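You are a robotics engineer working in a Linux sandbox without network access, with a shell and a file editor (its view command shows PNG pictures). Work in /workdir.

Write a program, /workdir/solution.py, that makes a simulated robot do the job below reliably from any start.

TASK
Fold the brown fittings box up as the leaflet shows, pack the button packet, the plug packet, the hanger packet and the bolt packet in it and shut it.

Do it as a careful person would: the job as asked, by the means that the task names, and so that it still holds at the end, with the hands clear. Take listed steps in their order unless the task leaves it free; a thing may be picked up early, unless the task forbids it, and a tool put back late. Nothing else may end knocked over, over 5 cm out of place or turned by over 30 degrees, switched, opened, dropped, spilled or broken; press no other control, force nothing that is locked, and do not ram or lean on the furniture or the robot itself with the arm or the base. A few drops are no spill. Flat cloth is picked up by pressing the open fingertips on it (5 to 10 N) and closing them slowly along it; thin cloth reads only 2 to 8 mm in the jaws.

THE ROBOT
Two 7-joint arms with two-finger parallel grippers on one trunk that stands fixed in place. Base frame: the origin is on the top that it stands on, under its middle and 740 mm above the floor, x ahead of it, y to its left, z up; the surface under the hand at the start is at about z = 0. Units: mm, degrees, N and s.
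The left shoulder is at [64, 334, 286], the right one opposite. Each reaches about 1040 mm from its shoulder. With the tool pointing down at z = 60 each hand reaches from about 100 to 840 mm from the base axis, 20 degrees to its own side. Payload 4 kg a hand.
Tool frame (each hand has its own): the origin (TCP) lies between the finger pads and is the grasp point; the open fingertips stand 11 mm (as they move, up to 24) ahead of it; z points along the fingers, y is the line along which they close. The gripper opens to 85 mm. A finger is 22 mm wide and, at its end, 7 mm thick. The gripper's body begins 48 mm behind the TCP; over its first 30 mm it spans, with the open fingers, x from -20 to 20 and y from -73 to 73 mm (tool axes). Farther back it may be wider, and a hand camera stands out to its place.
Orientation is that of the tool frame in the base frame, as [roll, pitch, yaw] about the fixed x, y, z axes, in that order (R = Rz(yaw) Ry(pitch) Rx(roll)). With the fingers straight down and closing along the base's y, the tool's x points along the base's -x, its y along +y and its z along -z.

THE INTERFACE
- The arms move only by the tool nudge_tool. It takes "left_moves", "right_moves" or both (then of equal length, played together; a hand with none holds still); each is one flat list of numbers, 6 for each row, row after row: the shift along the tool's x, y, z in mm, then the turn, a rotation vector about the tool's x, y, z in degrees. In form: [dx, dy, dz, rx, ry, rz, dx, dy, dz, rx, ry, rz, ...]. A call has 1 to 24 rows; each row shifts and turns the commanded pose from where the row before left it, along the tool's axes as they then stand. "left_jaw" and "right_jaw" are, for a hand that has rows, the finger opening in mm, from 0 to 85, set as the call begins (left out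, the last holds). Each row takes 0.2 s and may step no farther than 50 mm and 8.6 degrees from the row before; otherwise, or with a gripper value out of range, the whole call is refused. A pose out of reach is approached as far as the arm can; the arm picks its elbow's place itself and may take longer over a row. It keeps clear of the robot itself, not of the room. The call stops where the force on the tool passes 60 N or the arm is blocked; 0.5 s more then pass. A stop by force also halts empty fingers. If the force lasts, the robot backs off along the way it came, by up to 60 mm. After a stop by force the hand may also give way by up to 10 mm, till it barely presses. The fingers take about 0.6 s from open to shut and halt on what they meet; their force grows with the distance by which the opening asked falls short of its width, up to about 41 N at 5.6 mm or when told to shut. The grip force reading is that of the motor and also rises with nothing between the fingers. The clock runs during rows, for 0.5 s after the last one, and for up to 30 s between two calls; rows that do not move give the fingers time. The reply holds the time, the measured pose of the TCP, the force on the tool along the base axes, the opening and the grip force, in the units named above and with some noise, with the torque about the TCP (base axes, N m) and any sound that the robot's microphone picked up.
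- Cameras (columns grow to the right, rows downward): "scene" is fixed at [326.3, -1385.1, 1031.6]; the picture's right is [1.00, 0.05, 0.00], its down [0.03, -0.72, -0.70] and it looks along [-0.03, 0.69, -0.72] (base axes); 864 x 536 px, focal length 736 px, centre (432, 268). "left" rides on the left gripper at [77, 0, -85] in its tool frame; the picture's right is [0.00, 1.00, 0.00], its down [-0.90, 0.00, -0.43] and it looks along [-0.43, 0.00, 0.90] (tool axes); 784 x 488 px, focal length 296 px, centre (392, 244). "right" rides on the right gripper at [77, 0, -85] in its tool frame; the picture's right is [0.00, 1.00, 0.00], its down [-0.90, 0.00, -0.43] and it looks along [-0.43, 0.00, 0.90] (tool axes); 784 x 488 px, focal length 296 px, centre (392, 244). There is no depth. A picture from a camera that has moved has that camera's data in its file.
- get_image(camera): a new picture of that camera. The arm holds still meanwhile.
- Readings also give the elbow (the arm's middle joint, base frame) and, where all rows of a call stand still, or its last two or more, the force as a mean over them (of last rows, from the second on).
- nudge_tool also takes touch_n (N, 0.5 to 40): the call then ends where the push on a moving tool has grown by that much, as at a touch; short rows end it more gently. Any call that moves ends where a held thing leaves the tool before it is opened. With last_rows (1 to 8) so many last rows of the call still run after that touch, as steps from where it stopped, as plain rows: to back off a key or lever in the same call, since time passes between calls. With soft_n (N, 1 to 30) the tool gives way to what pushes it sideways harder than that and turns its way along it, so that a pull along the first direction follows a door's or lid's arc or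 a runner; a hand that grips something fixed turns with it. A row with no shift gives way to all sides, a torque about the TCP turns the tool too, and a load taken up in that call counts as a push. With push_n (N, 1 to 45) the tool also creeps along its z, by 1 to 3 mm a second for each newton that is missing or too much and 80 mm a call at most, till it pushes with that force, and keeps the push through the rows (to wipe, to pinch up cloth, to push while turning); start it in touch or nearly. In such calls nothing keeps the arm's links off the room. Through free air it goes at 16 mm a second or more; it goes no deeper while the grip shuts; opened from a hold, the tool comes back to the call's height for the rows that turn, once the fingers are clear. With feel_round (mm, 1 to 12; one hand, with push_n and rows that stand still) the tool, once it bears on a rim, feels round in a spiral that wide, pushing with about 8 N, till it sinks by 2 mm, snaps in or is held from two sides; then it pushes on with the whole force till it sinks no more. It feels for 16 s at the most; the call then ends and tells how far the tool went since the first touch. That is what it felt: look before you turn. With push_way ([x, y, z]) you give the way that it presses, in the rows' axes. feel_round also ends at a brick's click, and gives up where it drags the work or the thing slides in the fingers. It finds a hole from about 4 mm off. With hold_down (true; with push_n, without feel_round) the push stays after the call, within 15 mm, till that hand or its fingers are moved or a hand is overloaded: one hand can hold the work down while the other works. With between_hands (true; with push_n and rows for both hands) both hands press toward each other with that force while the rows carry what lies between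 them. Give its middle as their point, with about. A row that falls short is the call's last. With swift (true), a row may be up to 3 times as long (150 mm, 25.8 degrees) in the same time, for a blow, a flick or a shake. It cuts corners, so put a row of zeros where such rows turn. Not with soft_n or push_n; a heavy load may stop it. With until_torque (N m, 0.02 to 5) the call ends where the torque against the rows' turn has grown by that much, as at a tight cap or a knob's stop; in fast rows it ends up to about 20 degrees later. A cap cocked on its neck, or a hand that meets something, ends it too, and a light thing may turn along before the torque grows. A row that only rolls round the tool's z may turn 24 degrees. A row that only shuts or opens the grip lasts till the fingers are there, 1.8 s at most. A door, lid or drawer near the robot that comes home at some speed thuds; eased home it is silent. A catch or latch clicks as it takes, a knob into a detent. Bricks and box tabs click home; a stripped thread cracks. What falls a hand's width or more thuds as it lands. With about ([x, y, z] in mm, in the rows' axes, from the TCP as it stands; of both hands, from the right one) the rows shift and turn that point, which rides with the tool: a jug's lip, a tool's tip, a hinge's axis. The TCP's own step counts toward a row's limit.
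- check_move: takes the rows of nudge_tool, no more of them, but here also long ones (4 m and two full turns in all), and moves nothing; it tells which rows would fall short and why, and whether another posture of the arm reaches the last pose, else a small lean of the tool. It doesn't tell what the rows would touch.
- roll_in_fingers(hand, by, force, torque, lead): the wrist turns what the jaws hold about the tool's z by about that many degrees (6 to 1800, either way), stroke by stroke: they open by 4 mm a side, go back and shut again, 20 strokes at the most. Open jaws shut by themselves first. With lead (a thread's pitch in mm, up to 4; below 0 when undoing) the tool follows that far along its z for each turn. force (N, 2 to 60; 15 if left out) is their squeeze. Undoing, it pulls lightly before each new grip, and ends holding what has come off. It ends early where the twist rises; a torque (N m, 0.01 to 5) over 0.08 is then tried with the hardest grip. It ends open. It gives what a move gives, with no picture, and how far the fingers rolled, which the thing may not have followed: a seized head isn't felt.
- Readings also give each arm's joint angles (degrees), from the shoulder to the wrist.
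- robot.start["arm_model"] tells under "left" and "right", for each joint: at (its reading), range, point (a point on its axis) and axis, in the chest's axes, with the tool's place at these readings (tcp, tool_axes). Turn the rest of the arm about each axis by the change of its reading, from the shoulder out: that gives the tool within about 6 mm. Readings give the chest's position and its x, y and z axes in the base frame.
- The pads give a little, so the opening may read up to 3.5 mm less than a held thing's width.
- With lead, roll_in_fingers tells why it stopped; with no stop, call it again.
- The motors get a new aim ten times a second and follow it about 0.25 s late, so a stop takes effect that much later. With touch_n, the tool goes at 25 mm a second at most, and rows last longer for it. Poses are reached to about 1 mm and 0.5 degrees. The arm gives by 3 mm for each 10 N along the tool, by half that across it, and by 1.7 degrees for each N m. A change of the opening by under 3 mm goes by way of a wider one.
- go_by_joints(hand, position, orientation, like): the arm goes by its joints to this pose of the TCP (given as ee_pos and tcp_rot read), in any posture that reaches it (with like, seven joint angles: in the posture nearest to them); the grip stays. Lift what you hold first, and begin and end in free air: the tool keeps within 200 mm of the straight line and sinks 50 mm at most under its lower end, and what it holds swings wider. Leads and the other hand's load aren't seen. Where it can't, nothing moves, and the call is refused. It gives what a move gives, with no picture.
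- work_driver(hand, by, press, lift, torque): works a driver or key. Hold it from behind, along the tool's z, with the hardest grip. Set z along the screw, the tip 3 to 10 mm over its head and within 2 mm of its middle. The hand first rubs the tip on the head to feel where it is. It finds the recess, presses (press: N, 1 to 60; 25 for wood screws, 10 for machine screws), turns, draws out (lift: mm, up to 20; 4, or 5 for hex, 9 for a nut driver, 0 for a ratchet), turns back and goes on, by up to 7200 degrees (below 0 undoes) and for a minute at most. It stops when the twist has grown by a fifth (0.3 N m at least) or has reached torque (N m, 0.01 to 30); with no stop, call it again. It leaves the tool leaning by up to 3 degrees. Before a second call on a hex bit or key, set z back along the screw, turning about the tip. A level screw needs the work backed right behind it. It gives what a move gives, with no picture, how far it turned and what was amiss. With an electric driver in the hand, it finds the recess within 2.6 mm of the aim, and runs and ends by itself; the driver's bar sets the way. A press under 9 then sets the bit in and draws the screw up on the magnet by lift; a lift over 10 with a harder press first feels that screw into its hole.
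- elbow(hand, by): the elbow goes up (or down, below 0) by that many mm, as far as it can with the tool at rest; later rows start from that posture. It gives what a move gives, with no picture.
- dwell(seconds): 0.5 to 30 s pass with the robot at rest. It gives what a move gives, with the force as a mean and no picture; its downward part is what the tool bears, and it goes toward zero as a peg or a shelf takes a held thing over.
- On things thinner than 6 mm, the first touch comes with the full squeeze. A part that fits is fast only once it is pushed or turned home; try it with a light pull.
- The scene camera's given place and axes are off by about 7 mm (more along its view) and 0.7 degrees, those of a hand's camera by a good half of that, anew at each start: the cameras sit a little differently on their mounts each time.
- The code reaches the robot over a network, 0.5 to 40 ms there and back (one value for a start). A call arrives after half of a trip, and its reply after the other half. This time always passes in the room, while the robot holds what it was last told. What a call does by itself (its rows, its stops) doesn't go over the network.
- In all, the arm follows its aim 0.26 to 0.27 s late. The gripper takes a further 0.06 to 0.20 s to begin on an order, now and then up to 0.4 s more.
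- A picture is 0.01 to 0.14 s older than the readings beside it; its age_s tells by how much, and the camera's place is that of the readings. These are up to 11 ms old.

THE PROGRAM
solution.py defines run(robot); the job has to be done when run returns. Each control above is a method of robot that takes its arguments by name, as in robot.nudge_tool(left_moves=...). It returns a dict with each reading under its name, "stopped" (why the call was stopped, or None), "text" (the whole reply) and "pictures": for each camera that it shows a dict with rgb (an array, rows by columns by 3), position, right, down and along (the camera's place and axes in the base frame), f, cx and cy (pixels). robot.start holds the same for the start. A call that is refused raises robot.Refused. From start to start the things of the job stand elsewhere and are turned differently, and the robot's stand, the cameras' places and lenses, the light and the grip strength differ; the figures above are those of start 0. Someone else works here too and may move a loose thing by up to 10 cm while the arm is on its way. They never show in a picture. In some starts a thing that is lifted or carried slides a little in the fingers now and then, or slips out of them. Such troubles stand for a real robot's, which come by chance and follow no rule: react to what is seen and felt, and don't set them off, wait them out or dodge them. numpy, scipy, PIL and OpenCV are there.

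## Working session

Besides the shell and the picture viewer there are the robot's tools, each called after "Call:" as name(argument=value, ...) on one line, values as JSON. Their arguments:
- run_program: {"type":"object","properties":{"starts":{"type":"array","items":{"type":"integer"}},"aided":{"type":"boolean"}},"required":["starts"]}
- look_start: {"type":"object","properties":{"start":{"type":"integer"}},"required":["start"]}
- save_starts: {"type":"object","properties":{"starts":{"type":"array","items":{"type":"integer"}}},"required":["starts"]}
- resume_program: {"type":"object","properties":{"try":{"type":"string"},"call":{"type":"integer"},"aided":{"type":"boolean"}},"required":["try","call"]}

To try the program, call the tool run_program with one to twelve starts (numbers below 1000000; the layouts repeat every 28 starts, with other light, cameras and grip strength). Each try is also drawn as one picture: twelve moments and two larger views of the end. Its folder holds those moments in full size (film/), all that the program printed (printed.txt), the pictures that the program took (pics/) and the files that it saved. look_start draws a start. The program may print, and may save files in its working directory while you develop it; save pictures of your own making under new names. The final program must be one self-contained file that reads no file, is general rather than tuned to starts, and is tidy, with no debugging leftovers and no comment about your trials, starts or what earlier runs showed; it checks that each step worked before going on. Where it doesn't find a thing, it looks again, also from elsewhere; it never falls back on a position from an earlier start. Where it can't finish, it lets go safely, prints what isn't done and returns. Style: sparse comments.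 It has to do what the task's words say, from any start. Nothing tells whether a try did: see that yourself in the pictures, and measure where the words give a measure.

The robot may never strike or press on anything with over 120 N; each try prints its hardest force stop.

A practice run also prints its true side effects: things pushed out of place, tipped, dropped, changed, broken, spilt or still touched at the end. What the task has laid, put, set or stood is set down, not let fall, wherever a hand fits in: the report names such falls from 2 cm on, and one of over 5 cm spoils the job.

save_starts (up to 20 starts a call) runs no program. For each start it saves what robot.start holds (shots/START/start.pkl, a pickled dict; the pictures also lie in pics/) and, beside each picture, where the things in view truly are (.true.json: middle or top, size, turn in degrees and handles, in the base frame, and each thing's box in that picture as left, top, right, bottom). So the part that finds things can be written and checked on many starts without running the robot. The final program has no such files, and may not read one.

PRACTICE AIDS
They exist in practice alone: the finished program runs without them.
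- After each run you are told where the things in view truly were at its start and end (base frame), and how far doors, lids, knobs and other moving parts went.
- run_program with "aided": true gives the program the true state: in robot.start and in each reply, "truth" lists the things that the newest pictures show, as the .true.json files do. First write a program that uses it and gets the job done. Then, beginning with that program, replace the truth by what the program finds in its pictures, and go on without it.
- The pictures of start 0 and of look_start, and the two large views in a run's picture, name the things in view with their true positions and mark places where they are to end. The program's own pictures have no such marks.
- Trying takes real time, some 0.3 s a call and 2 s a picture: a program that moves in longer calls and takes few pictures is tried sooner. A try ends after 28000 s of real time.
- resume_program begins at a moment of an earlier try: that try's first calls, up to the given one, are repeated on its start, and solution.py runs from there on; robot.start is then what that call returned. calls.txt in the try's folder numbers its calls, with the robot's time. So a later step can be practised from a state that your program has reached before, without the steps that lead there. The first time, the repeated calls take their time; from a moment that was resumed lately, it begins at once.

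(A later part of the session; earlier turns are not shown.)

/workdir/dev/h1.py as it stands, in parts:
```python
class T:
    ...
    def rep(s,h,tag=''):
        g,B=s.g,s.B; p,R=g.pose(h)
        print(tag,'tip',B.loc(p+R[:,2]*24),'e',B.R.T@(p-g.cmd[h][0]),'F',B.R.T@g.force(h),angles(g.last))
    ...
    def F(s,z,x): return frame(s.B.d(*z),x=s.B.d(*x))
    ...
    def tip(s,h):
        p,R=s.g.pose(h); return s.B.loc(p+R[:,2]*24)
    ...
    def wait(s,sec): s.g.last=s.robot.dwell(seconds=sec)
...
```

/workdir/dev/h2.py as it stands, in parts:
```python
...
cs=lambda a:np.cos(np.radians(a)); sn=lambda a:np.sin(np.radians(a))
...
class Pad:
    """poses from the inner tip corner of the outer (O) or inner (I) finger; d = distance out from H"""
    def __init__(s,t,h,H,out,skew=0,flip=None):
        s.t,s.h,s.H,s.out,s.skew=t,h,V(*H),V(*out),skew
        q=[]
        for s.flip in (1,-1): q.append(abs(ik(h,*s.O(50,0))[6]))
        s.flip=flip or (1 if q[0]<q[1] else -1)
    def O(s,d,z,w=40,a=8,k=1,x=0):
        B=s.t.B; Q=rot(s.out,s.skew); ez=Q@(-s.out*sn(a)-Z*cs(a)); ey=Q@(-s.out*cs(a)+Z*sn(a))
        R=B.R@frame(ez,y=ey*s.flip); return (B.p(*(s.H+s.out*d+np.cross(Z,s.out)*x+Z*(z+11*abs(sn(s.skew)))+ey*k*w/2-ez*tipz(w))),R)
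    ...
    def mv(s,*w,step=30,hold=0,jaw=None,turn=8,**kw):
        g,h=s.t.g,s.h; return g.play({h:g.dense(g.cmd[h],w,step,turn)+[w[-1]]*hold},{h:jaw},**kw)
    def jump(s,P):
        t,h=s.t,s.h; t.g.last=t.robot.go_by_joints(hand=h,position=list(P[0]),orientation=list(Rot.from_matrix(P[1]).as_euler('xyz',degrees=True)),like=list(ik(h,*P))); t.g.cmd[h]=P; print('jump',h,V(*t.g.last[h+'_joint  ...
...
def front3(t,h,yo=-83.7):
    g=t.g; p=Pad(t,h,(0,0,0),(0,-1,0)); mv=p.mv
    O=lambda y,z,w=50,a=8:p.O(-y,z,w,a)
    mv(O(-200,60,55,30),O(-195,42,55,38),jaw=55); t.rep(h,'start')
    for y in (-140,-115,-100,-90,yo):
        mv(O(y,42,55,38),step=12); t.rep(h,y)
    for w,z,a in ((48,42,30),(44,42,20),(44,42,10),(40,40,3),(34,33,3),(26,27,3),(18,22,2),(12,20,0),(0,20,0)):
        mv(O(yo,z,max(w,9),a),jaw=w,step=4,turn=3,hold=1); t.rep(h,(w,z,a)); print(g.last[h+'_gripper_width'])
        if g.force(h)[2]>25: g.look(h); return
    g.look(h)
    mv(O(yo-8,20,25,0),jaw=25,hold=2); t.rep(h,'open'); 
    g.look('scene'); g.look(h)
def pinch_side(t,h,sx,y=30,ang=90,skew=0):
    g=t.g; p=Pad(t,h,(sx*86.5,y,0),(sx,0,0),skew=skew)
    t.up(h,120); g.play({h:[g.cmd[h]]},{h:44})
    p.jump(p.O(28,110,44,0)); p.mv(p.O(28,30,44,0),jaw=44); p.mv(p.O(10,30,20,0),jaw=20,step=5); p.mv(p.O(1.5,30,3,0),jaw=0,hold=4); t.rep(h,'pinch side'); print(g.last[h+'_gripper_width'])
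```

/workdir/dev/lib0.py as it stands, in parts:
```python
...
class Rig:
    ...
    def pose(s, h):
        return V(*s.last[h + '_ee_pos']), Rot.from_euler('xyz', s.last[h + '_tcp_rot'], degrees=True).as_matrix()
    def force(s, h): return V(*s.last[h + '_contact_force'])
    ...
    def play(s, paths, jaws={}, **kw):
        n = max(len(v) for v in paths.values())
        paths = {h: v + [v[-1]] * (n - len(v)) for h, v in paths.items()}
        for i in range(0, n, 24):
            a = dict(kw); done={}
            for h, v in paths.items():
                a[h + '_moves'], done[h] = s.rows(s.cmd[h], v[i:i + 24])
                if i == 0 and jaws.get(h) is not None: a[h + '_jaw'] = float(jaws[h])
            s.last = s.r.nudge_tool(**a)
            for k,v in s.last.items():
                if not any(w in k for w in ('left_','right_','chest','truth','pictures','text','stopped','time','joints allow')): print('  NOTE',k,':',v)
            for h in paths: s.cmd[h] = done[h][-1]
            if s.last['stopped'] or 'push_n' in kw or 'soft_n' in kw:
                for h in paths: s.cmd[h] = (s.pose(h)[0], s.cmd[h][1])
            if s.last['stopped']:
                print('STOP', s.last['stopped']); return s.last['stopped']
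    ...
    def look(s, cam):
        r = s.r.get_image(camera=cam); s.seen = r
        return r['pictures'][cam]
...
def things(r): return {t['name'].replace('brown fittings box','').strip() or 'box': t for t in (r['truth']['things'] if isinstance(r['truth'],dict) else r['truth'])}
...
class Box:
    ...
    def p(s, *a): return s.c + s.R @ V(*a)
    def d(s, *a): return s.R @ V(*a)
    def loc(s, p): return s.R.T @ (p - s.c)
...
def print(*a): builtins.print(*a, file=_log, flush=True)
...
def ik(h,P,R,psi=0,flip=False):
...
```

```bash
cd /workdir && grep -l 'fw=' runs/0[012]*/log.txt; for r in 017 018 019 020; do echo $r; grep -v STOP runs/${r}_start27/log.txt | cut -c1-170 | head -16; done
```

```text
runs/012_start27/log.txt
runs/016_start27/log.txt
runs/019_start27/log.txt
runs/020_start27/log.txt
runs/022_start27/log.txt
runs/025_start27/log.txt
runs/026_start27/log.txt
runs/028_start27/log.txt
runs/029_start27/log.txt
017
edge tip [  -0.6 -198.3    0.5] e [0. 0. 0.] F [-0.5 -1.7 -0.2] lbe=87 lfe=87 ls=79 rbe=90 rfe=87 rs=68 box 307 -67 1 -180 0
press tip [   0.1 -190.6    2.7] e [0. 0. 0.] F [-0.8 -1.7  3.4] lbe=87 lfe=87 ls=79 rbe=90 rfe=87 rs=68 box 307 -67 1 -180 0
lifted tip [   0.8 -151.3   36.9] e [0. 0. 0.] F [-0.8  0.2  0.2] lbe=87 lfe=87 ls=79 rbe=90 rfe=87 rs=68 box 308 -67 1 -180 0
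-175 tip [  -0.6 -175.5   35.1] e [-0.7 -0.5 -0.9] F [-0.2 -0.4 -0.1] lbe=87 lfe=87 ls=79 rbe=90 rfe=87 rs=68 box 308 -67 1 -180 0
-160 tip [  -0.2 -160.    35.7] e [-0.2 -0.  -0.3] F [-0.4  0.1  0.2] lbe=87 lfe=87 ls=79 rbe=90 rfe=87 rs=68 box 308 -67 1 -180 0
-145 tip [  -0.4 -145.3   35. ] e [-0.5 -0.3 -1. ] F [-0.  -0.4 -0.9] lbe=87 lfe=87 ls=79 rbe=90 rfe=87 rs=68 box 308 -67 1 -180 0
-130 tip [  -0.8 -130.8   35.9] e [-0.9 -0.8 -0.1] F [-0.4  0.3 -0.6] lbe=87 lfe=87 ls=79 rbe=90 rfe=87 rs=68 box 308 -67 1 -180 0
-110 tip [  -0.7 -110.1   36.3] e [-0.8 -0.1  0.3] F [-0.4 -0.6 -0.6] lbe=87 lfe=87 ls=79 rbe=90 rfe=87 rs=68 box 308 -67 1 -180 0
-97 tip [ -0.9 -97.6  36.2] e [-1.  -0.6  0.2] F [0.9 0.3 0.1] lbe=87 lfe=87 ls=79 rbe=90 rfe=87 rs=68 box 308 -67 1 -180 0
-91 tip [ -0.8 -91.9  35.7] e [-0.9 -0.9 -0.3] F [ 0.6 -0.1  0.1] lbe=87 lfe=87 ls=79 rbe=90 rfe=87 rs=68 box 308 -67 1 -180 0
-91 tip [  0.4 -91.6  59.6] e [ 0.4 -0.6 -0.4] F [-0.3  1.1  1. ] lbe=87 lfe=87 ls=79 rbe=90 rfe=87 rs=68 box 308 -67 1 -180 0
-80 tip [  0.  -79.9  70. ] e [0.  0.1 0. ] F [0.3 0.3 1.1] lbe=87 lfe=87 ls=79 rbe=90 rfe=87 rs=68 box 308 -67 1 -180 0
-65 tip [ -0.7 -65.6  69.3] e [-0.8 -0.6 -0.7] F [ 1.1 -0.4 -0.1] lbe=87 lfe=87 ls=79 rbe=90 rfe=87 rs=68 box 308 -67 1 -180 0
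-55 tip [ -0.  -55.   61.1] e [-0.1 -0.  -0.9] F [-0.3 -0.3  0.5] lbe=87 lfe=87 ls=79 rbe=90 rfe=87 rs=68 box 308 -67 1 -180 0
018
inner table tip [   0.7 -172.2    1.3] e [0. 0. 0.] F [ 0.3 -0.   0.4] 
pos 0 tip [ -11.  -155.9    0.8] e [-1.   1.  -0.5] F [0.2 0.6 2.5] 
  slide tip [  -5.5 -155.6    1.1] e [-1.5  1.3 -0.2] F [-0.9 -0.2  2.5] 
  slide tip [   1.  -156.9    1. ] e [-1.   0.  -0.3] F [-1.7 -0.4  2.3] 
  slide tip [   7.  -156.6    1.4] e [-1.   0.4  0.1] F [ 0.1 -0.7  0. ] 
pos 1 tip [ -11.  -155.6    2.2] e [-1.   1.4 -0.1] F [0.5 0.4 0.8] 
  slide tip [  -4.9 -156.1    2.3] e [-0.9  0.9  0. ] F [ 0.4 -0.  -0.6] 
  slide tip [   1.2 -156.3    2.4] e [-0.8  0.7  0.1] F [-0.7 -0.3 -0.1] 
  slide tip [   6.6 -155.9    2.8] e [-1.4  1.1  0.5] F [-0.3  0.  -0.2] 
pos 1.8 tip [ -10.9 -156.     3.4] e [-0.9  1.   0.3] F [0.3 1.  0.6] 
  slide tip [  -4.7 -155.3    2.6] e [-0.7  1.7 -0.5] F [0.2 0.1 0.2] 
  slide tip [   0.7 -156.6    3.2] e [-1.3  0.4  0.1] F [-0.4  0.1  0.6] 
  slide tip [   6.6 -156.5    3.2] e [-1.4  0.5  0.1] F [-0.3 -0.2 -0.4] 
outer table tip [  -0.4 -205.2    0. ] e [0. 0. 0.] F [-1.1 -0.8  0.7] 
pos -1 tip [ -10.8 -198.3   -0.1] e [-0.8 -5.6  0.9] F [-0.8 -9.5  7. ] 
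  slide tip [  -8.4 -197.8    0. ] e [-4.2 -5.1  1. ] F [-7.4 -8.8  4.9] 
019
inner table tip [   0.9 -171.2   -1.8] e [0. 0. 0.] F [0.2 0.4 0.4] 
pos 0 tip [ -11.6 -161.4   -2.2] e [-1.6 -1.4 -0.4] F [-0.9 -2.1  1.1] 
  slide tip [  -6.  -161.6   -1.9] e [-2.  -1.5 -0.1] F [-1.7 -3.7  0.5] 
  slide tip [  -0.2 -161.8   -1.9] e [-2.2 -1.7 -0.1] F [-1.8 -1.6  0. ] 
  slide tip [   5.8 -161.7   -2.1] e [-2.2 -1.6 -0.3] F [-2.2 -2.2  0.6] 
pos 1.5 tip [ -11.8 -160.3    0.5] e [-1.8 -0.2  0.8] F [ 0.4 -0.1  3.3] 
  slide tip [  -5.5 -159.9    0.7] e [-1.5  0.2  1. ] F [-0.8  0.4  1.3] 
  slide tip [   0.5 -160.1    0.9] e [-1.5 -0.   1.2] F [-1.4  0.3  2.3] 
  slide tip [   6.2 -160.1    0.7] e [-1.8 -0.   1. ] F [-1.1 -0.8  2.7] 
press 2.5 tip [  -0.8 -161.7   -1.8] e [-0.9 -1.1  0. ] F [ 1.2 -2.9  0.3] 
60.4
  lift tip [  -0.9 -160.9    9.5] e [-0.9 -1.2 -0.7] F [-0.5 -2.8 -0.1] fw=4 iw=2 wt=2
  lift tip [  -1.3 -158.4   21.7] e [-1.3 -1.2 -0.5] F [ 0.9 -2.8  0. ] fw=8 iw=4 wt=5
  lift tip [  -0.9 -152.5   34. ] e [-0.9  0.2 -0.2] F [ 0.6 -0.4 -0.6] 
press 4 tip [  -0.8 -161.5   -1.8] e [-0.9 -2.4 -0. ] F [-0.5 -3.4  0. ] 
60.7
020
0.4517380045857111
press tip [  -1.1 -160.7   -1.4] e [-1.2 -4.8 -0. ] F [-2.1 -9.   1.8] lfe=87 ls=79 rfe=87 rs=68 box 307 -67 1 -180 0
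lift tip [  -0.  -142.6   52.3] e [-0.2 -3.7  0.2] F [-1.1 -5.8  1.2] fw=15 iw=14 lfe=87 ls=79 rfe=87 rs=68 wt=15 box 307 -67 1 -180 0
-155 tip [  -0.2 -126.9   53.5] e [-0.4 -2.1  0.8] F [-0.2 -4.8  2.6] fw=2 iw=16 lfe=87 ls=79 rfe=87 rs=68 wt=48 box 307 -67 1 -180 0
-140 tip [  -0.6 -111.6   55.6] e [-0.7 -1.7  3.9] F [ 1.5 -4.8 11.4] iw=16 lfe=87 ls=79 rfe=87 rs=68 wt=65 box 307 -67 1 -180 0
-125 tip [ -0.4 -94.9  53.3] e [-0.5 -0.2  2.5] F [ 1.3 -0.9  4.9] iw=16 lfe=87 ls=79 rfe=87 rs=68 wt=88 box 307 -67 1 -180 0
-110 tip [ -0.5 -80.2  49.7] e [-0.6 -0.5  0.9] F [-1.2 -1.3  2.3] iw=14 lfe=87 ls=79 rfe=87 rs=68 wt=103 box 307 -67 1 -180 0
-95 tip [ -0.5 -66.1  46.7] e [-0.6 -1.4 -0. ] F [-0.6 -1.9  1.8] fw=7 iw=14 lfe=87 ls=79 rfe=87 rs=68 wt=114 box 307 -67 1 -180 0
-83 tip [ -0.1 -52.9  45.8] e [-0.3 -0.3  0. ] F [-0.1  0.1  1. ] iw=3 lfe=87 ls=79 rfe=87 rs=68 wt=59 box 307 -67 1 -180 0
rel tip [   0.2 -195.1   58.7] e [ 0.1 -0.5 -0.1] F [-0.4 -0.3 -0.3] iw=3 lfe=87 ls=79 rfe=87 rs=68 wt=58 box 308 -67 1 -180 0
40 tip [  -0.2 -186.8   59.5] e [-0.4  0.6  0.6] F [-0.  -0.5 -0.3] iw=3 lfe=87 ls=79 rfe=87 rs=68 wt=58 box 308 -67 1 -180 0
55 tip [   0.1 -168.7   76.8] e [-0.1 -0.2  0.6] F [-0.2 -0.7  0.3] iw=3 lfe=87 ls=79 rfe=87 rs=68 wt=58 box 308 -67 1 -180 0
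70 tip [  -0.6 -146.1   88.3] e [-0.7 -0.2  0.3] F [-1.2  0.   1. ] iw=3 lfe=87 ls=79 rfe=87 rs=68 wt=58 box 308 -67 1 -180 0
85 tip [  -0.  -120.8   93.3] e [-0.1  0.  -0.2] F [-0.3  0.5 -0.2] iw=3 lfe=87 ls=79 rfe=87 rs=68 wt=58 box 308 -67 1 -180 0
10 tip [  -0.8 -103.8   94. ] e [-0.9 -0.9  0.7] F [ 0.1 -0.2 -0.1] iw=3 lfe=87 ls=79 rfe=87 rs=68 wt=58 box 308 -67 1 -180 0
25 tip [  0.2 -92.7  89.6] e [ 0.1 -0.5 -0.3] F [0.  0.  0.2] iw=3 lfe=87 ls=79 rfe=87 rs=68 wt=58 box 308 -67 1 -180 0
```

```bash
cd /workdir && cat >> dev/h2.py <<'EOF'
def front4(t,h,yo=-83.7):
    g=t.g; p=Pad(t,h,(0,0,0),(0,-1,0)); mv=p.mv
    O=lambda y,z,w=50,a=8:p.O(-y,z,w,a)
    def go(*w,**k):
        for i in range(3):
            if not mv(*w,**k): break
    mv(O(-185,45,22,35),jaw=22,hold=3); t.rep(h,'start')
    mv(O(-130,52,22,35),O(-100,56,22,35),O(yo,56,22,35),step=12); t.rep(h,'in')
    for w,z,a in ((22,54,25),(22,52,15),(22,49,6),(22,45,0),(22,40,0),(22,34,0),(18,28,0),(14,22,0),(10.5,18,0),(7,18,0),(0,18,0)):
        go(O(yo,z,max(w,10),a),jaw=w,step=3,turn=3,hold=2); t.rep(h,(w,z,a)); print(g.last[h+'_gripper_width'])
        if g.force(h)[2]>35: g.look(h); return
    mv(O(yo-8,20,25,0),jaw=25,hold=4); t.rep(h,'open'); mv(O(yo-8,100,25,0)); t.rep(h,'up')
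    g.look('scene'); g.look(h)
EOF
cat > dev/t1.py <<'EOF'
def run(robot):
    t=T(robot); g=t.g; B=t.B; h='left'
    front4(t,h,-82.5)
EOF
cat dev/lib0.py dev/h1.py dev/h2.py dev/t1.py > solution.py
```

```text
(no output)
```

Call:
resume_program(try="032_start27", call=110, aided=true)

```text
start 27: the program ran to its end; ended at 266 s after 18 calls; force stops 0; side effects: fittings box inner is still touched; fittings box left side is still touched; picture: runs/036_start27/film.png
truly, at the start (base frame, mm): brown fittings box middle [234.0, 205.0, 2.0], turned -170.0 degrees; button packet middle [348.0, 463.0, 10.0], turned 152.0 degrees; brown fittings box inside top [235.0, 203.0, 3.0], turned -170.0 degrees; plug packet middle [191.0, 644.0, 9.0], turned -29.0 degrees; hanger packet middle [385.0, 687.0, 9.0], turned -126.0 degrees; bolt packet middle [236.0, 515.0, 9.0], turned -16.0 degrees; brown fittings box left lid wing middle [372.0, 11.0, 2.0], turned to 0.0 degrees (shut 90.0, open 0.0); brown fittings box left back ear middle [364.0, 118.0, 2.0], turned to 0.0 degrees (shut 90.0, open 0.0); brown fittings box lid middle [270.0, -3.0, 2.0], turned to 0.0 degrees (shut 90.0, open 0.0); brown fittings box back wall middle [253.0, 98.0, 2.0], turned to -0.0 degrees (shut 90.0, open 0.0); brown fittings box left side middle [346.0, 224.0, 2.0], turned to -0.0 degrees (shut 90.0, open 0.0); brown fittings box lid flap middle [287.0, -100.0, 2.0], turned to 0.0 degrees (shut 90.0, open 0.0); brown fittings box right lid wing middle [170.0, -24.0, 2.0], turned to 0.0 degrees (shut 90.0, open 0.0); brown fittings box right back ear middle [141.0, 80.0, 2.0], turned to 0.0 degrees (shut 90.0, open 0.0); brown fittings box left front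 ear middle [328.0, 330.0, 2.0], turned to -0.0 degrees (shut 90.0, open 0.0); brown fittings box right side middle [123.0, 186.0, 2.0], turned to -0.0 degrees (shut 90.0, open 0.0)
truly, at the end (base frame, mm): brown fittings box middle [300.0, -39.0, 2.0], turned -179.0 degrees; button packet middle [348.0, 463.0, 10.0], turned 152.0 degrees; brown fittings box inside top [300.0, -40.0, 3.0], turned -179.0 degrees; plug packet middle [191.0, 644.0, 9.0], turned -29.0 degrees; hanger packet middle [385.0, 687.0, 9.0], turned -126.0 degrees; bolt packet middle [236.0, 515.0, 9.0], turned -16.0 degrees; brown fittings box inner wall middle [299.0, 55.0, 68.0], turned to 73.6 degrees (shut 90.0, open 0.0); brown fittings box left side middle [387.0, -37.0, 28.0], turned to 89.5 degrees (shut 90.0, open 0.0); brown fittings box wall top middle [298.0, 74.0, 49.0], turned to 12.7 degrees (shut 90.0, open 0.0); brown fittings box left back ear middle [388.0, -145.0, 28.0], turned to 0.1 degrees (shut 90.0, open 0.0); brown fittings box front wall middle [299.0, 58.0, 24.0], turned to 55.4 degrees (shut 90.0, open 0.0); brown fittings box left front ear middle [356.0, 42.0, 28.0], turned to 87.2 degrees (shut 90.0, open 0.0); brown fittings box back wall middle [301.0, -147.0, 2.0], turned to -0.0 degrees (shut 90.0, open 0.0); brown fittings box right side middle [208.0, -40.0, 28.0], turned to 77.5 degrees (shut 90.0, open 0.0); brown fittings box left lid wing middle [405.0, -252.0, 2.0], turned to 0.1 degrees (shut 90.0, open 0.0); brown fittings box right back ear middle [209.0, -148.0, 27.0], turned to -0.1 degrees (shut 90.0, open 0.0)
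truly, parts that move: brown fittings box left lid wing turns from 90 (shut) to 0 (open) degrees: 0 at the start, 0 to 0.1 on the way, 0.1 at the end; brown fittings box left back ear turns from 90 (shut) to 0 (open) degrees: 0 at the start, 0 to 0.1 on the way, 0.1 at the end; brown fittings box lid turns from 90 (shut) to 0 (open) degrees: 0 at the start, 0 to 0 on the way, 0 at the end; brown fittings box back wall turns from 90 (shut) to 0 (open) degrees: -0 at the start, -0.3 to -0 on the way, -0 at the end; brown fittings box left side turns from 90 (shut) to 0 (open) degrees: -0 at the start, -0 to 89.9 on the way, 89.5 at the end; brown fittings box lid flap turns from 90 (shut) to 0 (open) degrees: 0 at the start, 0 to 0 on the way, 0 at the end; brown fittings box right lid wing turns from 90 (shut) to 0 (open) degrees: 0 at the start, 0 to 0 on the way, 0 at the end; brown fittings box right back ear turns from 90 (shut) to 0 (open) degrees: 0 at the start, -0.1 to 0 on the way, -0.1 at the end
```

```bash
cd /workdir && ./last 300
```

```text
036_start27
start tip [  -0.  -176.    50.9] e [ 0.   0.2 -0.6] F [-0.6  0.2  0.9] fw=40 iw=23 lfe=86 ls=90 rfe=82 rs=76 box 300 -37 2 -179 0
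in tip [ -0.2 -73.8  63.1] e [-0.2 -0.2  0.5] F [ 0.1 -3.8  5. ] fw=90 iw=37 lfe=90 ls=90 rfe=93 rs=75 box 300 -40 2 -179 0
(22, 54, 25) tip [ -0.5 -70.8  61.2] e [-0.3  1.6  2.2] F [-0.1 -0.7 10.5] fw=90 iw=52 lfe=90 ls=90 rfe=92 rs=76 box 300 -40 2 -179 0
24.7
(22, 52, 15) tip [ -1.  -69.8  57.9] e [-0.9  2.   2.9] F [ 0.4 -1.9  9.1] fw=90 iw=47 lfe=90 ls=90 rfe=92 rs=77 box 300 -40 2 -179 0
24.2
(22, 49, 6) tip [ -1.3 -70.9  53.2] e [-1.2  0.7  2.8] F [-0.  -3.4 10.9] fw=90 iw=49 lfe=90 ls=90 rfe=92 rs=77 box 300 -40 2 -179 0
25.1
(22, 45, 0) tip [ -1.3 -71.   49. ] e [-1.1  0.4  3.8] F [-0.5 -4.8 12.3] fw=90 iw=53 lfe=90 ls=90 rfe=93 rs=77 box 300 -40 2 -179 0
26.9
(22, 40, 0) tip [ -1.4 -70.7  45.3] e [-1.   0.6  5.1] F [-1.4 -6.1 13.2] fw=90 iw=58 lfe=90 ls=90 rfe=93 rs=77 box 300 -40 2 -179 0
28.7
(22, 34, 0) tip [ -1.2 -70.2  38.5] e [-0.9  1.   4.3] F [ 0.9 -4.5 12.5] fw=90 iw=66 lfe=90 ls=89 rfe=92 rs=78 box 300 -40 2 -179 0
32.4
(18, 28, 0) tip [ -1.1 -72.   32.5] e [-0.8  1.2  4.1] F [ 3.4 -1.5 14.2] fw=89 iw=73 lfe=90 ls=90 rfe=90 rs=79 box 300 -39 2 -179 0
34.5
(14, 22, 0) tip [ -0.9 -72.9  25.8] e [-0.7  2.3  3.3] F [-1.4  1.1  7.2] fw=89 iw=86 lfe=90 ls=90 rfe=89 rs=80 box 300 -39 2 -179 0
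35.2
(10.5, 18, 0) tip [ -0.7 -73.8  22.6] e [-0.5  3.2  4.1] F [ 1.5  2.1 11.9] fw=89 iw=92 lfe=90 ls=90 rfe=89 rs=80 box 300 -38 2 -179 0
35.2
(7, 18, 0) tip [ -0.8 -74.5  20.9] e [-0.7  2.8  2.4] F [0.9 0.1 6.7] fw=88 iw=94 lfe=90 ls=90 rfe=89 rs=81 box 300 -38 2 -179 0
35.2
(0, 18, 0) tip [ -0.9 -74.8  20.8] e [-0.8  2.6  2.3] F [0.  1.7 5.1] fw=88 iw=94 lfe=90 ls=90 rfe=89 rs=81 box 300 -38 2 -179 0
35.2
STOP stopped in row 4 (left hand): the held thing left the tool; the commanded pose is now the measured one
open tip [ -0.4 -74.4  22.1] e [0. 0. 0.] F [-1.8  0.1  3.2] fw=88 iw=93 lfe=90 ls=90 rfe=89 rs=81 box 300 -38 2 -179 0
STOP stopped in row 3 (left hand): the held thing left the tool; the commanded pose is now the measured one
up tip [ -1.5 -77.5  75. ] e [0. 0. 0.] F [ 0.1 -0.1  1.4] fw=55 iw=74 lfe=87 ls=89 rfe=82 rs=78 box 300 -39 2 -179 0
```

```bash
cd /workdir && ls runs/036_start27/film; ./film '036*' 200 150 420 310 3 5 7 8 9 10
```

```text
00_231s.png
01_231s.png
02_233s.png
03_233s.png
04_246s.png
05_246s.png
06_263s.png
07_263s.png
08_266s.png
09_266s.png
10_266s.png
11_266s.png
```

View /workdir/pics/v.png

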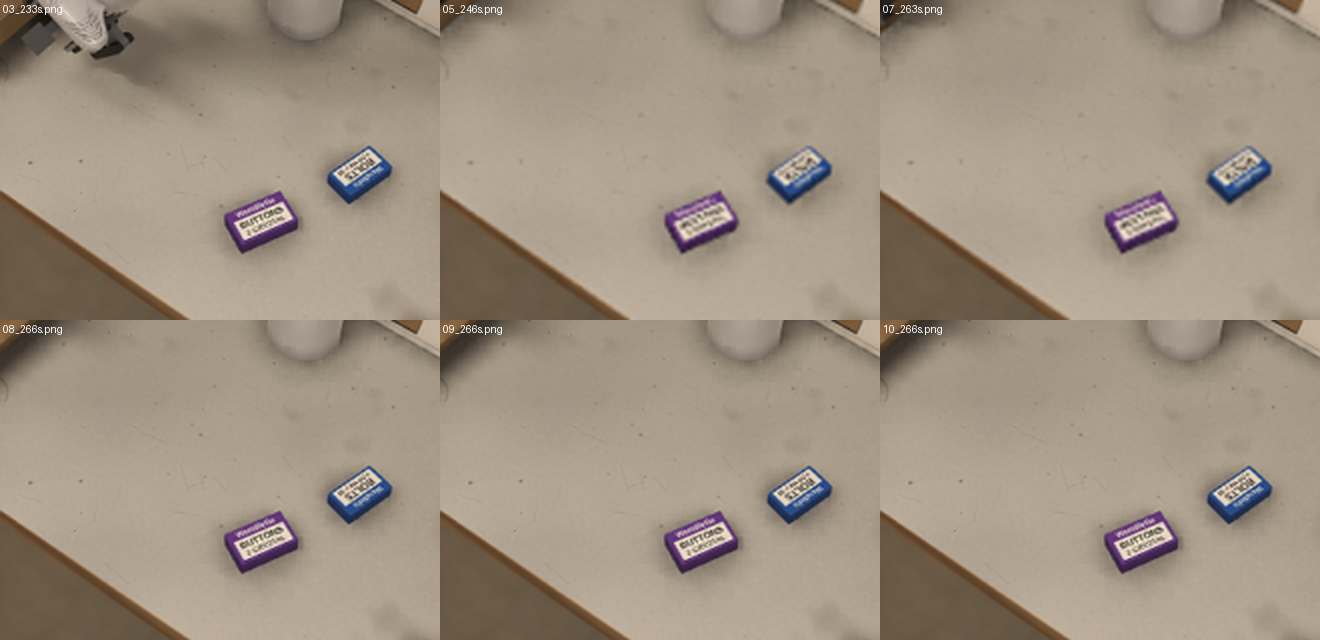

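```bash
cd /workdir && ./film '036*' 90 60 310 220 5 6 9
```

```text
(no output)
```

View /workdir/pics/v.png

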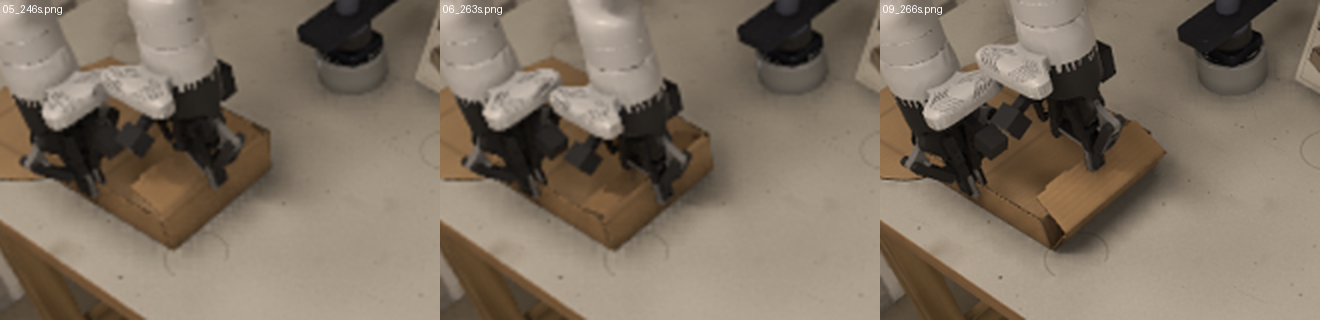

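```bash
cd /workdir
cat >> dev/h2.py <<'EOF'
def front5(t,h,c=4):
    g=t.g; p=Pad(t,h,(0,0,0),(0,-1,0)); mv=p.mv
    O=lambda y,z,w=60,a=8:p.O(-y,z,w,a)
    g.play({h:[g.cmd[h]]},{h:60})
    p.jump(O(-202,110))
    mv(O(-202,6)); mv(O(-202,-8),step=3,touch_n=2); z0=(g.pose(h)[0]-O(-200,0)[0])[2]
    mv(O(-185,z0),step=1,touch_n=2); L=-(t.B.loc(g.pose(h)[0])-t.B.loc(O(-81.7,0)[0]))[1]; t.rep(h,('edge',z0,L))
    for aa in ((0,3,6),(10,14),(18,22),(26,30),(35,40),(45,50)):
        mv(*[O(-81.7-(L-c)*cs(a),z0+(L-c)*sn(a)-a*.15) for a in aa]); t.rep(h,aa)
    for y,z in ((-135,72),(-115,76),(-95,80),(-83,80)):
        mv(O(y,z),step=10); t.rep(h,(y,z))
    for a in (20,40,55,70,85,100,112):
        r=26+a*.04
        mv(O(-81.7+r*sn(a)-1.5*cs(a),54.5+r*cs(a)+1.5*sn(a)),step=4); t.rep(h,a)
    t.wait(4)
    mv(O(-65,75),O(-90,85),O(-130,90),O(-190,90)); t.rep(h,'rel')
EOF
cat > dev/t1.py <<'EOF'
def run(robot):
    t=T(robot); g=t.g; B=t.B; h='left'
    pinch_side(t,'right',-1,20)
    g.look('scene'); print(list(things(g.seen)))
    front5(t,h)
    g.look('scene')
    front3(t,h)
EOF
cat dev/lib0.py dev/h1.py dev/h2.py dev/t1.py > solution.py
```

```text
(no output)
```

Call:
resume_program(try="029_start27", call=91, aided=true)

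```text
start 27: the program ran to its end; ended at 260 s after 52 calls; force stops 0; side effects: fittings box left side is still touched; picture: runs/037_start27/film.png
truly, at the start (base frame, mm): brown fittings box middle [234.0, 205.0, 2.0], turned -170.0 degrees; button packet middle [348.0, 463.0, 10.0], turned 152.0 degrees; brown fittings box inside top [235.0, 203.0, 3.0], turned -170.0 degrees; plug packet middle [191.0, 644.0, 9.0], turned -29.0 degrees; hanger packet middle [385.0, 687.0, 9.0], turned -126.0 degrees; bolt packet middle [236.0, 515.0, 9.0], turned -16.0 degrees; brown fittings box left lid wing middle [372.0, 11.0, 2.0], turned to 0.0 degrees (shut 90.0, open 0.0); brown fittings box left back ear middle [364.0, 118.0, 2.0], turned to 0.0 degrees (shut 90.0, open 0.0); brown fittings box lid middle [270.0, -3.0, 2.0], turned to 0.0 degrees (shut 90.0, open 0.0); brown fittings box back wall middle [253.0, 98.0, 2.0], turned to -0.0 degrees (shut 90.0, open 0.0); brown fittings box left side middle [346.0, 224.0, 2.0], turned to -0.0 degrees (shut 90.0, open 0.0); brown fittings box lid flap middle [287.0, -100.0, 2.0], turned to 0.0 degrees (shut 90.0, open 0.0); brown fittings box right lid wing middle [170.0, -24.0, 2.0], turned to 0.0 degrees (shut 90.0, open 0.0); brown fittings box right back ear middle [141.0, 80.0, 2.0], turned to 0.0 degrees (shut 90.0, open 0.0); brown fittings box left front ear middle [328.0, 330.0, 2.0], turned to -0.0 degrees (shut 90.0, open 0.0); brown fittings box right side middle [123.0, 186.0, 2.0], turned to -0.0 degrees (shut 90.0, open 0.0)
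truly, at the end (base frame, mm): brown fittings box middle [300.0, -38.0, 2.0], turned 180.0 degrees; button packet middle [348.0, 463.0, 10.0], turned 152.0 degrees; brown fittings box inside top [300.0, -40.0, 3.0], turned 180.0 degrees; plug packet middle [191.0, 644.0, 9.0], turned -29.0 degrees; hanger packet middle [385.0, 687.0, 9.0], turned -126.0 degrees; bolt packet middle [236.0, 515.0, 9.0], turned -16.0 degrees; brown fittings box left side middle [386.0, -38.0, 28.0], turned to 90.1 degrees (shut 90.0, open 0.0); brown fittings box left front ear middle [358.0, 45.0, 28.0], turned to 79.6 degrees (shut 90.0, open 0.0); brown fittings box front wall middle [300.0, 70.0, 2.0], turned to 0.7 degrees (shut 90.0, open 0.0); brown fittings box right front ear middle [236.0, 45.0, 34.0], turned to 81.3 degrees (shut 90.0, open 0.0); brown fittings box wall top middle [301.0, 100.0, 2.0], turned to 0.4 degrees (shut 90.0, open 0.0); brown fittings box left back ear middle [386.0, -146.0, 28.0], turned to 0.1 degrees (shut 90.0, open 0.0); brown fittings box inner wall middle [301.0, 130.0, 3.0], turned to 0.5 degrees (shut 90.0, open 0.0); brown fittings box back wall middle [299.0, -146.0, 2.0], turned to 0.1 degrees (shut 90.0, open 0.0); brown fittings box right side middle [207.0, -37.0, 28.0], turned to 77.1 degrees (shut 90.0, open 0.0); brown fittings box right back ear middle [207.0, -145.0, 27.0], turned to -0.1 degrees (shut 90.0, open 0.0)
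truly, parts that move: brown fittings box left lid wing turns from 90 (shut) to 0 (open) degrees: 0 at the start, 0 to 0.1 on the way, 0.1 at the end; brown fittings box left back ear turns from 90 (shut) to 0 (open) degrees: 0 at the start, 0 to 0.2 on the way, 0.1 at the end; brown fittings box lid turns from 90 (shut) to 0 (open) degrees: 0 at the start, 0 to 0 on the way, 0 at the end; brown fittings box back wall turns from 90 (shut) to 0 (open) degrees: -0 at the start, -0.9 to 0.7 on the way, 0.1 at the end; brown fittings box left side turns from 90 (shut) to 0 (open) degrees: -0 at the start, -0 to 90.1 on the way, 90.1 at the end; brown fittings box lid flap turns from 90 (shut) to 0 (open) degrees: 0 at the start, 0 to 0 on the way, 0 at the end; brown fittings box right lid wing turns from 90 (shut) to 0 (open) degrees: 0 at the start, 0 to 0 on the way, 0 at the end; brown fittings box right back ear turns from 90 (shut) to 0 (open) degrees: 0 at the start, -0.1 to 0 on the way, -0.1 at the end
```

```bash
cd /workdir && ./last 300
```

```text
037_start27
jump right [ 37.5  28.5  -2.3 104.6   1.3  47.   49.8]
pinch side tip [-86.3  19.9  30.6] e [ 0.2 -0.1  0.3] F [0.  0.2 1.3] lfe=80 ls=90 rfe=81 rs=77 box 300 -37 2 180 0
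3.0
['box', 'button packet', 'inside', 'plug packet', 'hanger packet', 'bolt packet', 'left side', 'left back ear', 'left front ear', 'right front ear', 'right side', 'back wall', 'front wall', 'wall top', 'right back ear', 'left lid wing']
jump left [ 31.9  13.6   0.3 130.7 -12.9  32.1 -21.1]
('edge', np.float64(0.4978586843999544), np.float64(110.3480329516515)) tip [  -0.2 -161.7   -0.1] e [0. 0. 0.] F [ 0.5 -2.2  0.2] lfe=80 ls=90 rfe=81 rs=77 box 300 -38 2 180 0
(0, 3, 6) tip [   0.6 -159.6   10.3] e [ 0.6 -2.4  0.3] F [ 0.3 -2.1  0.6] fw=4 iw=2 lfe=80 ls=90 rfe=81 rs=77 wt=2 box 300 -39 2 -180 0
(10, 14) tip [   1.2 -156.8   22.8] e [ 1.2 -2.3 -0.6] F [ 1.1 -2.9 -1.5] fw=8 iw=4 lfe=80 ls=90 rfe=81 rs=77 wt=5 box 300 -39 2 -180 0
(18, 22) tip [   1.1 -152.2   36. ] e [ 1.1 -2.2 -0.3] F [ 1.1 -3.3  1.1] fw=12 iw=7 lfe=80 ls=90 rfe=81 rs=77 wt=8 box 300 -39 2 -180 0
(26, 30) tip [   0.1 -143.6   47.8] e [ 0.1 -0.1 -0.7] F [-0.3  0.3  0.4] lfe=80 ls=90 rfe=81 rs=77 box 300 -37 2 180 0
(35, 40) tip [   0.2 -134.1   61.7] e [ 0.2 -1.3 -0.4] F [-0.4 -0.6  0.5] lfe=80 ls=90 rfe=81 rs=77 box 300 -37 2 180 0
(45, 50) tip [   0.5 -120.5   73.9] e [ 0.5 -0.8  0.1] F [-0.3  0.  -0.3] lfe=80 ls=90 rfe=81 rs=77 box 300 -37 2 180 0
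(-135, 72) tip [  -0.1 -105.7   71.7] e [-0.1 -1.   0.4] F [-0.  -0.5  0.3] lfe=80 ls=90 rfe=81 rs=77 box 300 -37 2 180 0
(-115, 76) tip [ -0.7 -85.7  75.6] e [-0.7 -1.1  0.3] F [-0.4  0.1  0.6] lfe=80 ls=90 rfe=81 rs=77 box 300 -37 2 180 0
(-95, 80) tip [  0.1 -65.6  79.2] e [ 0.1 -1.  -0.1] F [-0.3 -0.1 -0.4] lfe=80 ls=90 rfe=81 rs=77 box 300 -37 2 180 0
(-83, 80) tip [  0.6 -53.5  78.9] e [ 0.6 -0.8 -0.4] F [ 0.1 -0.5  0.9] lfe=80 ls=90 rfe=81 rs=77 box 300 -37 2 180 0
20 tip [ -0.6 -45.2  80. ] e [-0.5 -1.8  0.4] F [-0.2 -3.6  0.3] lfe=80 ls=90 rfe=81 rs=77 box 300 -38 2 180 1
40 tip [ -1.7 -39.1  76.3] e [-1.4 -4.9  0.3] F [ 0.9 -8.8  2.9] lfe=80 ls=90 rfe=81 rs=77 box 300 -40 2 180 1
  NOTE left hand out of reach, approached as far as the arm can : row 2 (row 2: the arm would meet the other arm; short by 3.0 mm and 0.0 degrees)
55 tip [ -2.  -36.3  74.5] e [-1.6 -7.8  3.2] F [-0.2 -9.9  3.9] lfe=80 ls=90 rfe=81 rs=77 box 300 -41 2 180 0
  NOTE left hand out of reach, approached as far as the arm can : row 1 (row 1: the arm would meet the other arm; short by 3.0 mm and 0.0 degrees)
70 tip [ -1.7 -36.1  74.4] e [ -1.3 -12.    9.2] F [-0.9 -9.9  3.9] lfe=80 ls=90 rfe=81 rs=77 box 300 -41 2 180 0
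  NOTE left hand out of reach, approached as far as the arm can : row 1 (row 1: the arm would meet the other arm; short by 4.0 mm and 0.0 degrees)
85 tip [ -1.7 -36.1  74.4] e [ -1.3 -14.6  16.4] F [  0.5 -11.2   3.3] lfe=80 ls=90 rfe=81 rs=77 box 300 -41 2 180 0
100 tip [ -1.6 -35.   65.9] e [ -1.3 -14.1  15.7] F [-0.2 -8.4  3.1] lfe=80 ls=90 rfe=81 rs=77 box 300 -41 2 180 0
112 tip [ -3.  -34.9  62.1] e [ -2.4 -12.9  18.2] F [ 0.3 -8.4  8.5] lfe=80 ls=90 rfe=81 rs=77 box 300 -41 2 180 0
rel tip [   0.5 -169.2  104.5] e [ 0.5 -9.7 15.2] F [-0.7  0.5  0.4] lfe=80 ls=90 rfe=81 rs=77 box 300 -37 2 180 1
start tip [  -0.9 -181.5   70.2] e [ -0.9 -10.5  14.2] F [0.3 0.3 0. ] lfe=80 ls=90 rfe=81 rs=77 box 300 -37 2 180 1
-140 tip [  -0.3 -126.2   70.6] e [ -0.3 -10.1  14.7] F [-0.7 -0.8  0. ] lfe=80 ls=90 rfe=81 rs=77 box 300 -37 2 180 1
-115 tip [  -0.1 -101.1   70.5] e [ -0.2 -10.1  14.6] F [-0.2  0.7  0.2] lfe=80 ls=90 rfe=81 rs=77 box 300 -37 2 180 1
-100 tip [ -0.3 -86.3  70.2] e [ -0.4 -10.3  14.2] F [ 0.1 -0.9  0.1] lfe=80 ls=90 rfe=81 rs=77 box 300 -37 2 180 1
-90 tip [  0.1 -76.4  69.9] e [  0.1 -10.4  14. ] F [ 0.1 -0.2 -0.2] lfe=80 ls=90 rfe=81 rs=77 box 300 -37 2 180 1
-83.7 tip [  0.6 -68.9  69.9] e [ 0.5 -9.2 14. ] F [ 0.3 -0.3  0. ] lfe=80 ls=90 rfe=81 rs=77 box 300 -37 2 180 1
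(48, 42, 30) tip [ -0.  -71.5  66.2] e [-0.  -9.8 14.3] F [ 0.7  0.3 -0.1] lfe=80 ls=90 rfe=81 rs=77 box 300 -37 2 180 0
48.3
(44, 42, 20) tip [ -0.2 -72.7  62.3] e [ -0.1 -10.3  14.5] F [-0.7 -0.6 -0.3] lfe=80 ls=90 rfe=81 rs=77 box 300 -37 2 180 0
44.4
(44, 42, 10) tip [ -0.1 -71.9  58.2] e [ -0.1 -10.1  14.2] F [-0.2 -0.1 -0.3] lfe=80 ls=90 rfe=81 rs=77 box 300 -37 2 180 0
44.4
(40, 40, 3) tip [  0.1 -74.6  54.7] e [  0.2 -11.   15. ] F [ 1.4 -1.8  1.1] lfe=80 ls=90 rfe=81 rs=77 box 300 -38 2 180 0
40.5
(34, 33, 3) tip [ -2.3 -76.1  50.8] e [-1.7 -9.6 17.5] F [ 0.4 -2.   5.9] lfe=80 ls=90 rfe=81 rs=77 box 300 -38 2 180 0
34.0
(26, 27, 3) tip [ -3.  -78.9  48. ] e [-2.1 -8.3 20.2] F [-0.7  0.  13.1] lfe=80 ls=90 rfe=81 rs=77 box 300 -38 2 180 0
25.9
(18, 22, 2) tip [ -4.3 -81.9  45.5] e [-3.1 -7.5 22.7] F [ 0.1 -0.7 17.8] lfe=80 ls=90 rfe=81 rs=77 box 300 -38 2 180 0
18.1
(12, 20, 0) tip [ -4.4 -85.2  44.9] e [-3.1 -8.  24.4] F [-2.2 -2.4 20.3] lfe=80 ls=90 rfe=81 rs=77 box 300 -38 2 180 0
12.3
(0, 20, 0) tip [ -4.4 -85.8  44.7] e [-3.1 -7.1 24.3] F [-0.6 -0.2 19.9] lfe=80 ls=90 rfe=81 rs=77 box 300 -38 2 180 0
0.0
open tip [ -4.3 -85.7  44.6] e [-3.  -7.  24.6] F [-0.5 -0.3 19.7] lfe=80 ls=90 rfe=81 rs=77 box 300 -38 2 180 0
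```

```bash
cd /workdir && python3 - <<'EOF'
s=open('dev/h2.py').read()
s=s.replace("def __init__(s,t,h,H,out,skew=0,flip=None):","def __init__(s,t,h,H,out,skew=0,flip=None,cam=None):")
s=s.replace("        s.flip=flip or (1 if q[0]<q[1] else -1)\n","        s.flip=flip or (1 if q[0]<q[1] else -1)\n        if cam is not None and s.O(50,0)[1][:,0]@t.B.d(*cam)<0: s.flip*=-1\n")
s=s.replace("p=Pad(t,h,(sx*86.5,y,0),(sx,0,0),skew=skew)","p=Pad(t,h,(sx*86.5,y,0),(sx,0,0),skew=skew,cam=(0,1,0))")
s+='''
def edgelift(t,h,sx=1,c=5,y=-170,top=55,R=None):
    g=t.g
    R=min((t.F((-sx*.1,0,-1),(f,0,0)) for f in (1,-1)),key=lambda R:abs(ik(h,t.B.p(sx*80,-170,30),R)[6]))
    g.play({h:[g.cmd[h]]},{h:0}); t.jump(h,(sx*103,y,100),R); t.mv(h,(sx*103,y,8)); t.mv(h,(sx*103,y,-8),step=3,touch_n=2); z0=t.tip(h)[2]
    t.mv(h,(sx*85,y,z0-.3),step=1,touch_n=2); x0=t.tip(h)[0]; t.rep(h,'edge')
    r=-81.7-y
    for aa in ((0,0,4,8),(13,18),(24,30),(37,44),(50,top)):
        t.mv(h,*[(x0-sx*c,-81.7-r*cs(a),z0+r*sn(a)) for a in aa]); t.rep(h,aa)
    t.mv(h,(x0+sx*12,-81.7-r*cs(top),z0+r*sn(top)),(x0+sx*12,-200,70)); t.rep(h,'rel')
def topover(t,h,end=105,r=27):
    g=t.g; p=Pad(t,h,(0,0,0),(0,-1,0)); mv=p.mv
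    Q=lambda y,z,a=20:p.O(-y+6.5*cs(a),z-6.5*sn(a),0,a)
    mv(Q(-215,60),Q(-205,14),Q(-175,14)); mv(Q(-150,40),Q(-125,68),Q(-100,80),step=14); t.rep(h,'up')
    for a in (0,20,40,60,75,90,end):
        k=np.interp(a,[45,80],[0,13]); b=20
        mv(Q(-81.7+r*sn(a)-1.5*cs(a)+k*cs(b),54.5+r*cs(a)+1.5*sn(a)+k*sn(b),b),step=4); t.rep(h,a)
    t.wait(3)
    mv(Q(-60,80),Q(-90,90),Q(-130,90),Q(-190,90),step=15); t.rep(h,'rel')
'''
s=s.replace("    mv(O(-200,60,55,30),O(-195,42,55,38),jaw=55); t.rep(h,'start')","    g.play({h:[g.cmd[h]]},{h:55}); mv(O(-200,60,55,30),O(-195,42,55,38)); t.rep(h,'start')")
s=s.replace("        mv(O(yo,z,max(w,9),a),jaw=w,step=4,turn=3,hold=1); t.rep","        mv(O(yo,z,max(w,9),a),jaw=w,step=4,turn=3,hold=1) and mv(O(yo,z,max(w,9),a),step=4,turn=3,hold=1); t.rep")
s=s.replace("    mv(O(yo-8,20,25,0),jaw=25,hold=2); t.rep(h,'open'); \n","    mv(O(yo-8,20,25,0),jaw=25,hold=4); t.rep(h,'open'); mv(O(yo-8,100,25,0)); t.rep(h,'up')\n")
open('dev/h2.py','w').write(s)
s=open('dev/lib0.py').read()
s=s.replace("            if s.last['stopped'] or 'push_n'","            if any('out of reach' in k for k in s.last): raise SystemExit\n            if s.last['stopped'] or 'push_n'")
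open('dev/lib0.py','w').write(s)
EOF
cat > dev/t1.py <<'EOF'
def run(robot):
    t=T(robot); g=t.g; B=t.B; h='left'
    edgelift(t,h,-1)
    pinch_side(t,'right',-1,40)
    g.look('scene'); print(list(things(g.seen)))
    topover(t,h)
    g.look('scene')
    front3(t,h)
EOF
cat dev/lib0.py dev/h1.py dev/h2.py dev/t1.py > solution.py
```

```text
(no output)
```

Call:
resume_program(try="029_start27", call=91, aided=true)

```text
start 27: the program ran to its end; ended at 256 s after 52 calls; force stops 0; side effects: fittings box left side is still touched; picture: runs/038_start27/film.png
truly, at the start (base frame, mm): brown fittings box middle [234.0, 205.0, 2.0], turned -170.0 degrees; button packet middle [348.0, 463.0, 10.0], turned 152.0 degrees; brown fittings box inside top [235.0, 203.0, 3.0], turned -170.0 degrees; plug packet middle [191.0, 644.0, 9.0], turned -29.0 degrees; hanger packet middle [385.0, 687.0, 9.0], turned -126.0 degrees; bolt packet middle [236.0, 515.0, 9.0], turned -16.0 degrees; brown fittings box left lid wing middle [372.0, 11.0, 2.0], turned to 0.0 degrees (shut 90.0, open 0.0); brown fittings box left back ear middle [364.0, 118.0, 2.0], turned to 0.0 degrees (shut 90.0, open 0.0); brown fittings box lid middle [270.0, -3.0, 2.0], turned to 0.0 degrees (shut 90.0, open 0.0); brown fittings box back wall middle [253.0, 98.0, 2.0], turned to -0.0 degrees (shut 90.0, open 0.0); brown fittings box left side middle [346.0, 224.0, 2.0], turned to -0.0 degrees (shut 90.0, open 0.0); brown fittings box lid flap middle [287.0, -100.0, 2.0], turned to 0.0 degrees (shut 90.0, open 0.0); brown fittings box right lid wing middle [170.0, -24.0, 2.0], turned to 0.0 degrees (shut 90.0, open 0.0); brown fittings box right back ear middle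 [141.0, 80.0, 2.0], turned to 0.0 degrees (shut 90.0, open 0.0); brown fittings box left front ear middle [328.0, 330.0, 2.0], turned to -0.0 degrees (shut 90.0, open 0.0); brown fittings box right side middle [123.0, 186.0, 2.0], turned to -0.0 degrees (shut 90.0, open 0.0)
truly, at the end (base frame, mm): brown fittings box middle [301.0, -36.0, 2.0], turned 180.0 degrees; button packet middle [348.0, 463.0, 10.0], turned 152.0 degrees; brown fittings box inside top [301.0, -38.0, 3.0], turned 180.0 degrees; plug packet middle [191.0, 644.0, 9.0], turned -29.0 degrees; hanger packet middle [385.0, 687.0, 9.0], turned -126.0 degrees; bolt packet middle [236.0, 515.0, 9.0], turned -16.0 degrees; brown fittings box left side middle [387.0, -36.0, 28.0], turned to 89.7 degrees (shut 90.0, open 0.0); brown fittings box left back ear middle [387.0, -144.0, 28.0], turned to 0.1 degrees (shut 90.0, open 0.0); brown fittings box right front ear middle [237.0, 47.0, 34.0], turned to 81.4 degrees (shut 90.0, open 0.0); brown fittings box left front ear middle [358.0, 48.0, 28.0], turned to 79.6 degrees (shut 90.0, open 0.0); brown fittings box back wall middle [300.0, -144.0, 2.0], turned to 0.0 degrees (shut 90.0, open 0.0); brown fittings box front wall middle [301.0, 72.0, 2.0], turned to 0.0 degrees (shut 90.0, open 0.0); brown fittings box wall top middle [301.0, 102.0, 2.0], turned to -0.0 degrees (shut 90.0, open 0.0); brown fittings box inner wall middle [301.0, 132.0, 2.0], turned to -0.0 degrees (shut 90.0, open 0.0); brown fittings box right side middle [208.0, -36.0, 28.0], turned to 77.1 degrees (shut 90.0, open 0.0); brown fittings box left lid wing middle [403.0, -251.0, 2.0], turned to 0.1 degrees (shut 90.0, open 0.0)
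truly, parts that move: brown fittings box left lid wing turns from 90 (shut) to 0 (open) degrees: 0 at the start, 0 to 0.1 on the way, 0.1 at the end; brown fittings box left back ear turns from 90 (shut) to 0 (open) degrees: 0 at the start, 0 to 0.2 on the way, 0.1 at the end; brown fittings box lid turns from 90 (shut) to 0 (open) degrees: 0 at the start, 0 to 0 on the way, 0 at the end; brown fittings box back wall turns from 90 (shut) to 0 (open) degrees: -0 at the start, -0 to 0.3 on the way, 0 at the end; brown fittings box left side turns from 90 (shut) to 0 (open) degrees: -0 at the start, -0 to 89.7 on the way, 89.7 at the end; brown fittings box lid flap turns from 90 (shut) to 0 (open) degrees: 0 at the start, 0 to 0 on the way, 0 at the end; brown fittings box right lid wing turns from 90 (shut) to 0 (open) degrees: 0 at the start, 0 to 0 on the way, 0 at the end; brown fittings box right back ear turns from 90 (shut) to 0 (open) degrees: 0 at the start, -0.1 to 0 on the way, -0.1 at the end
```

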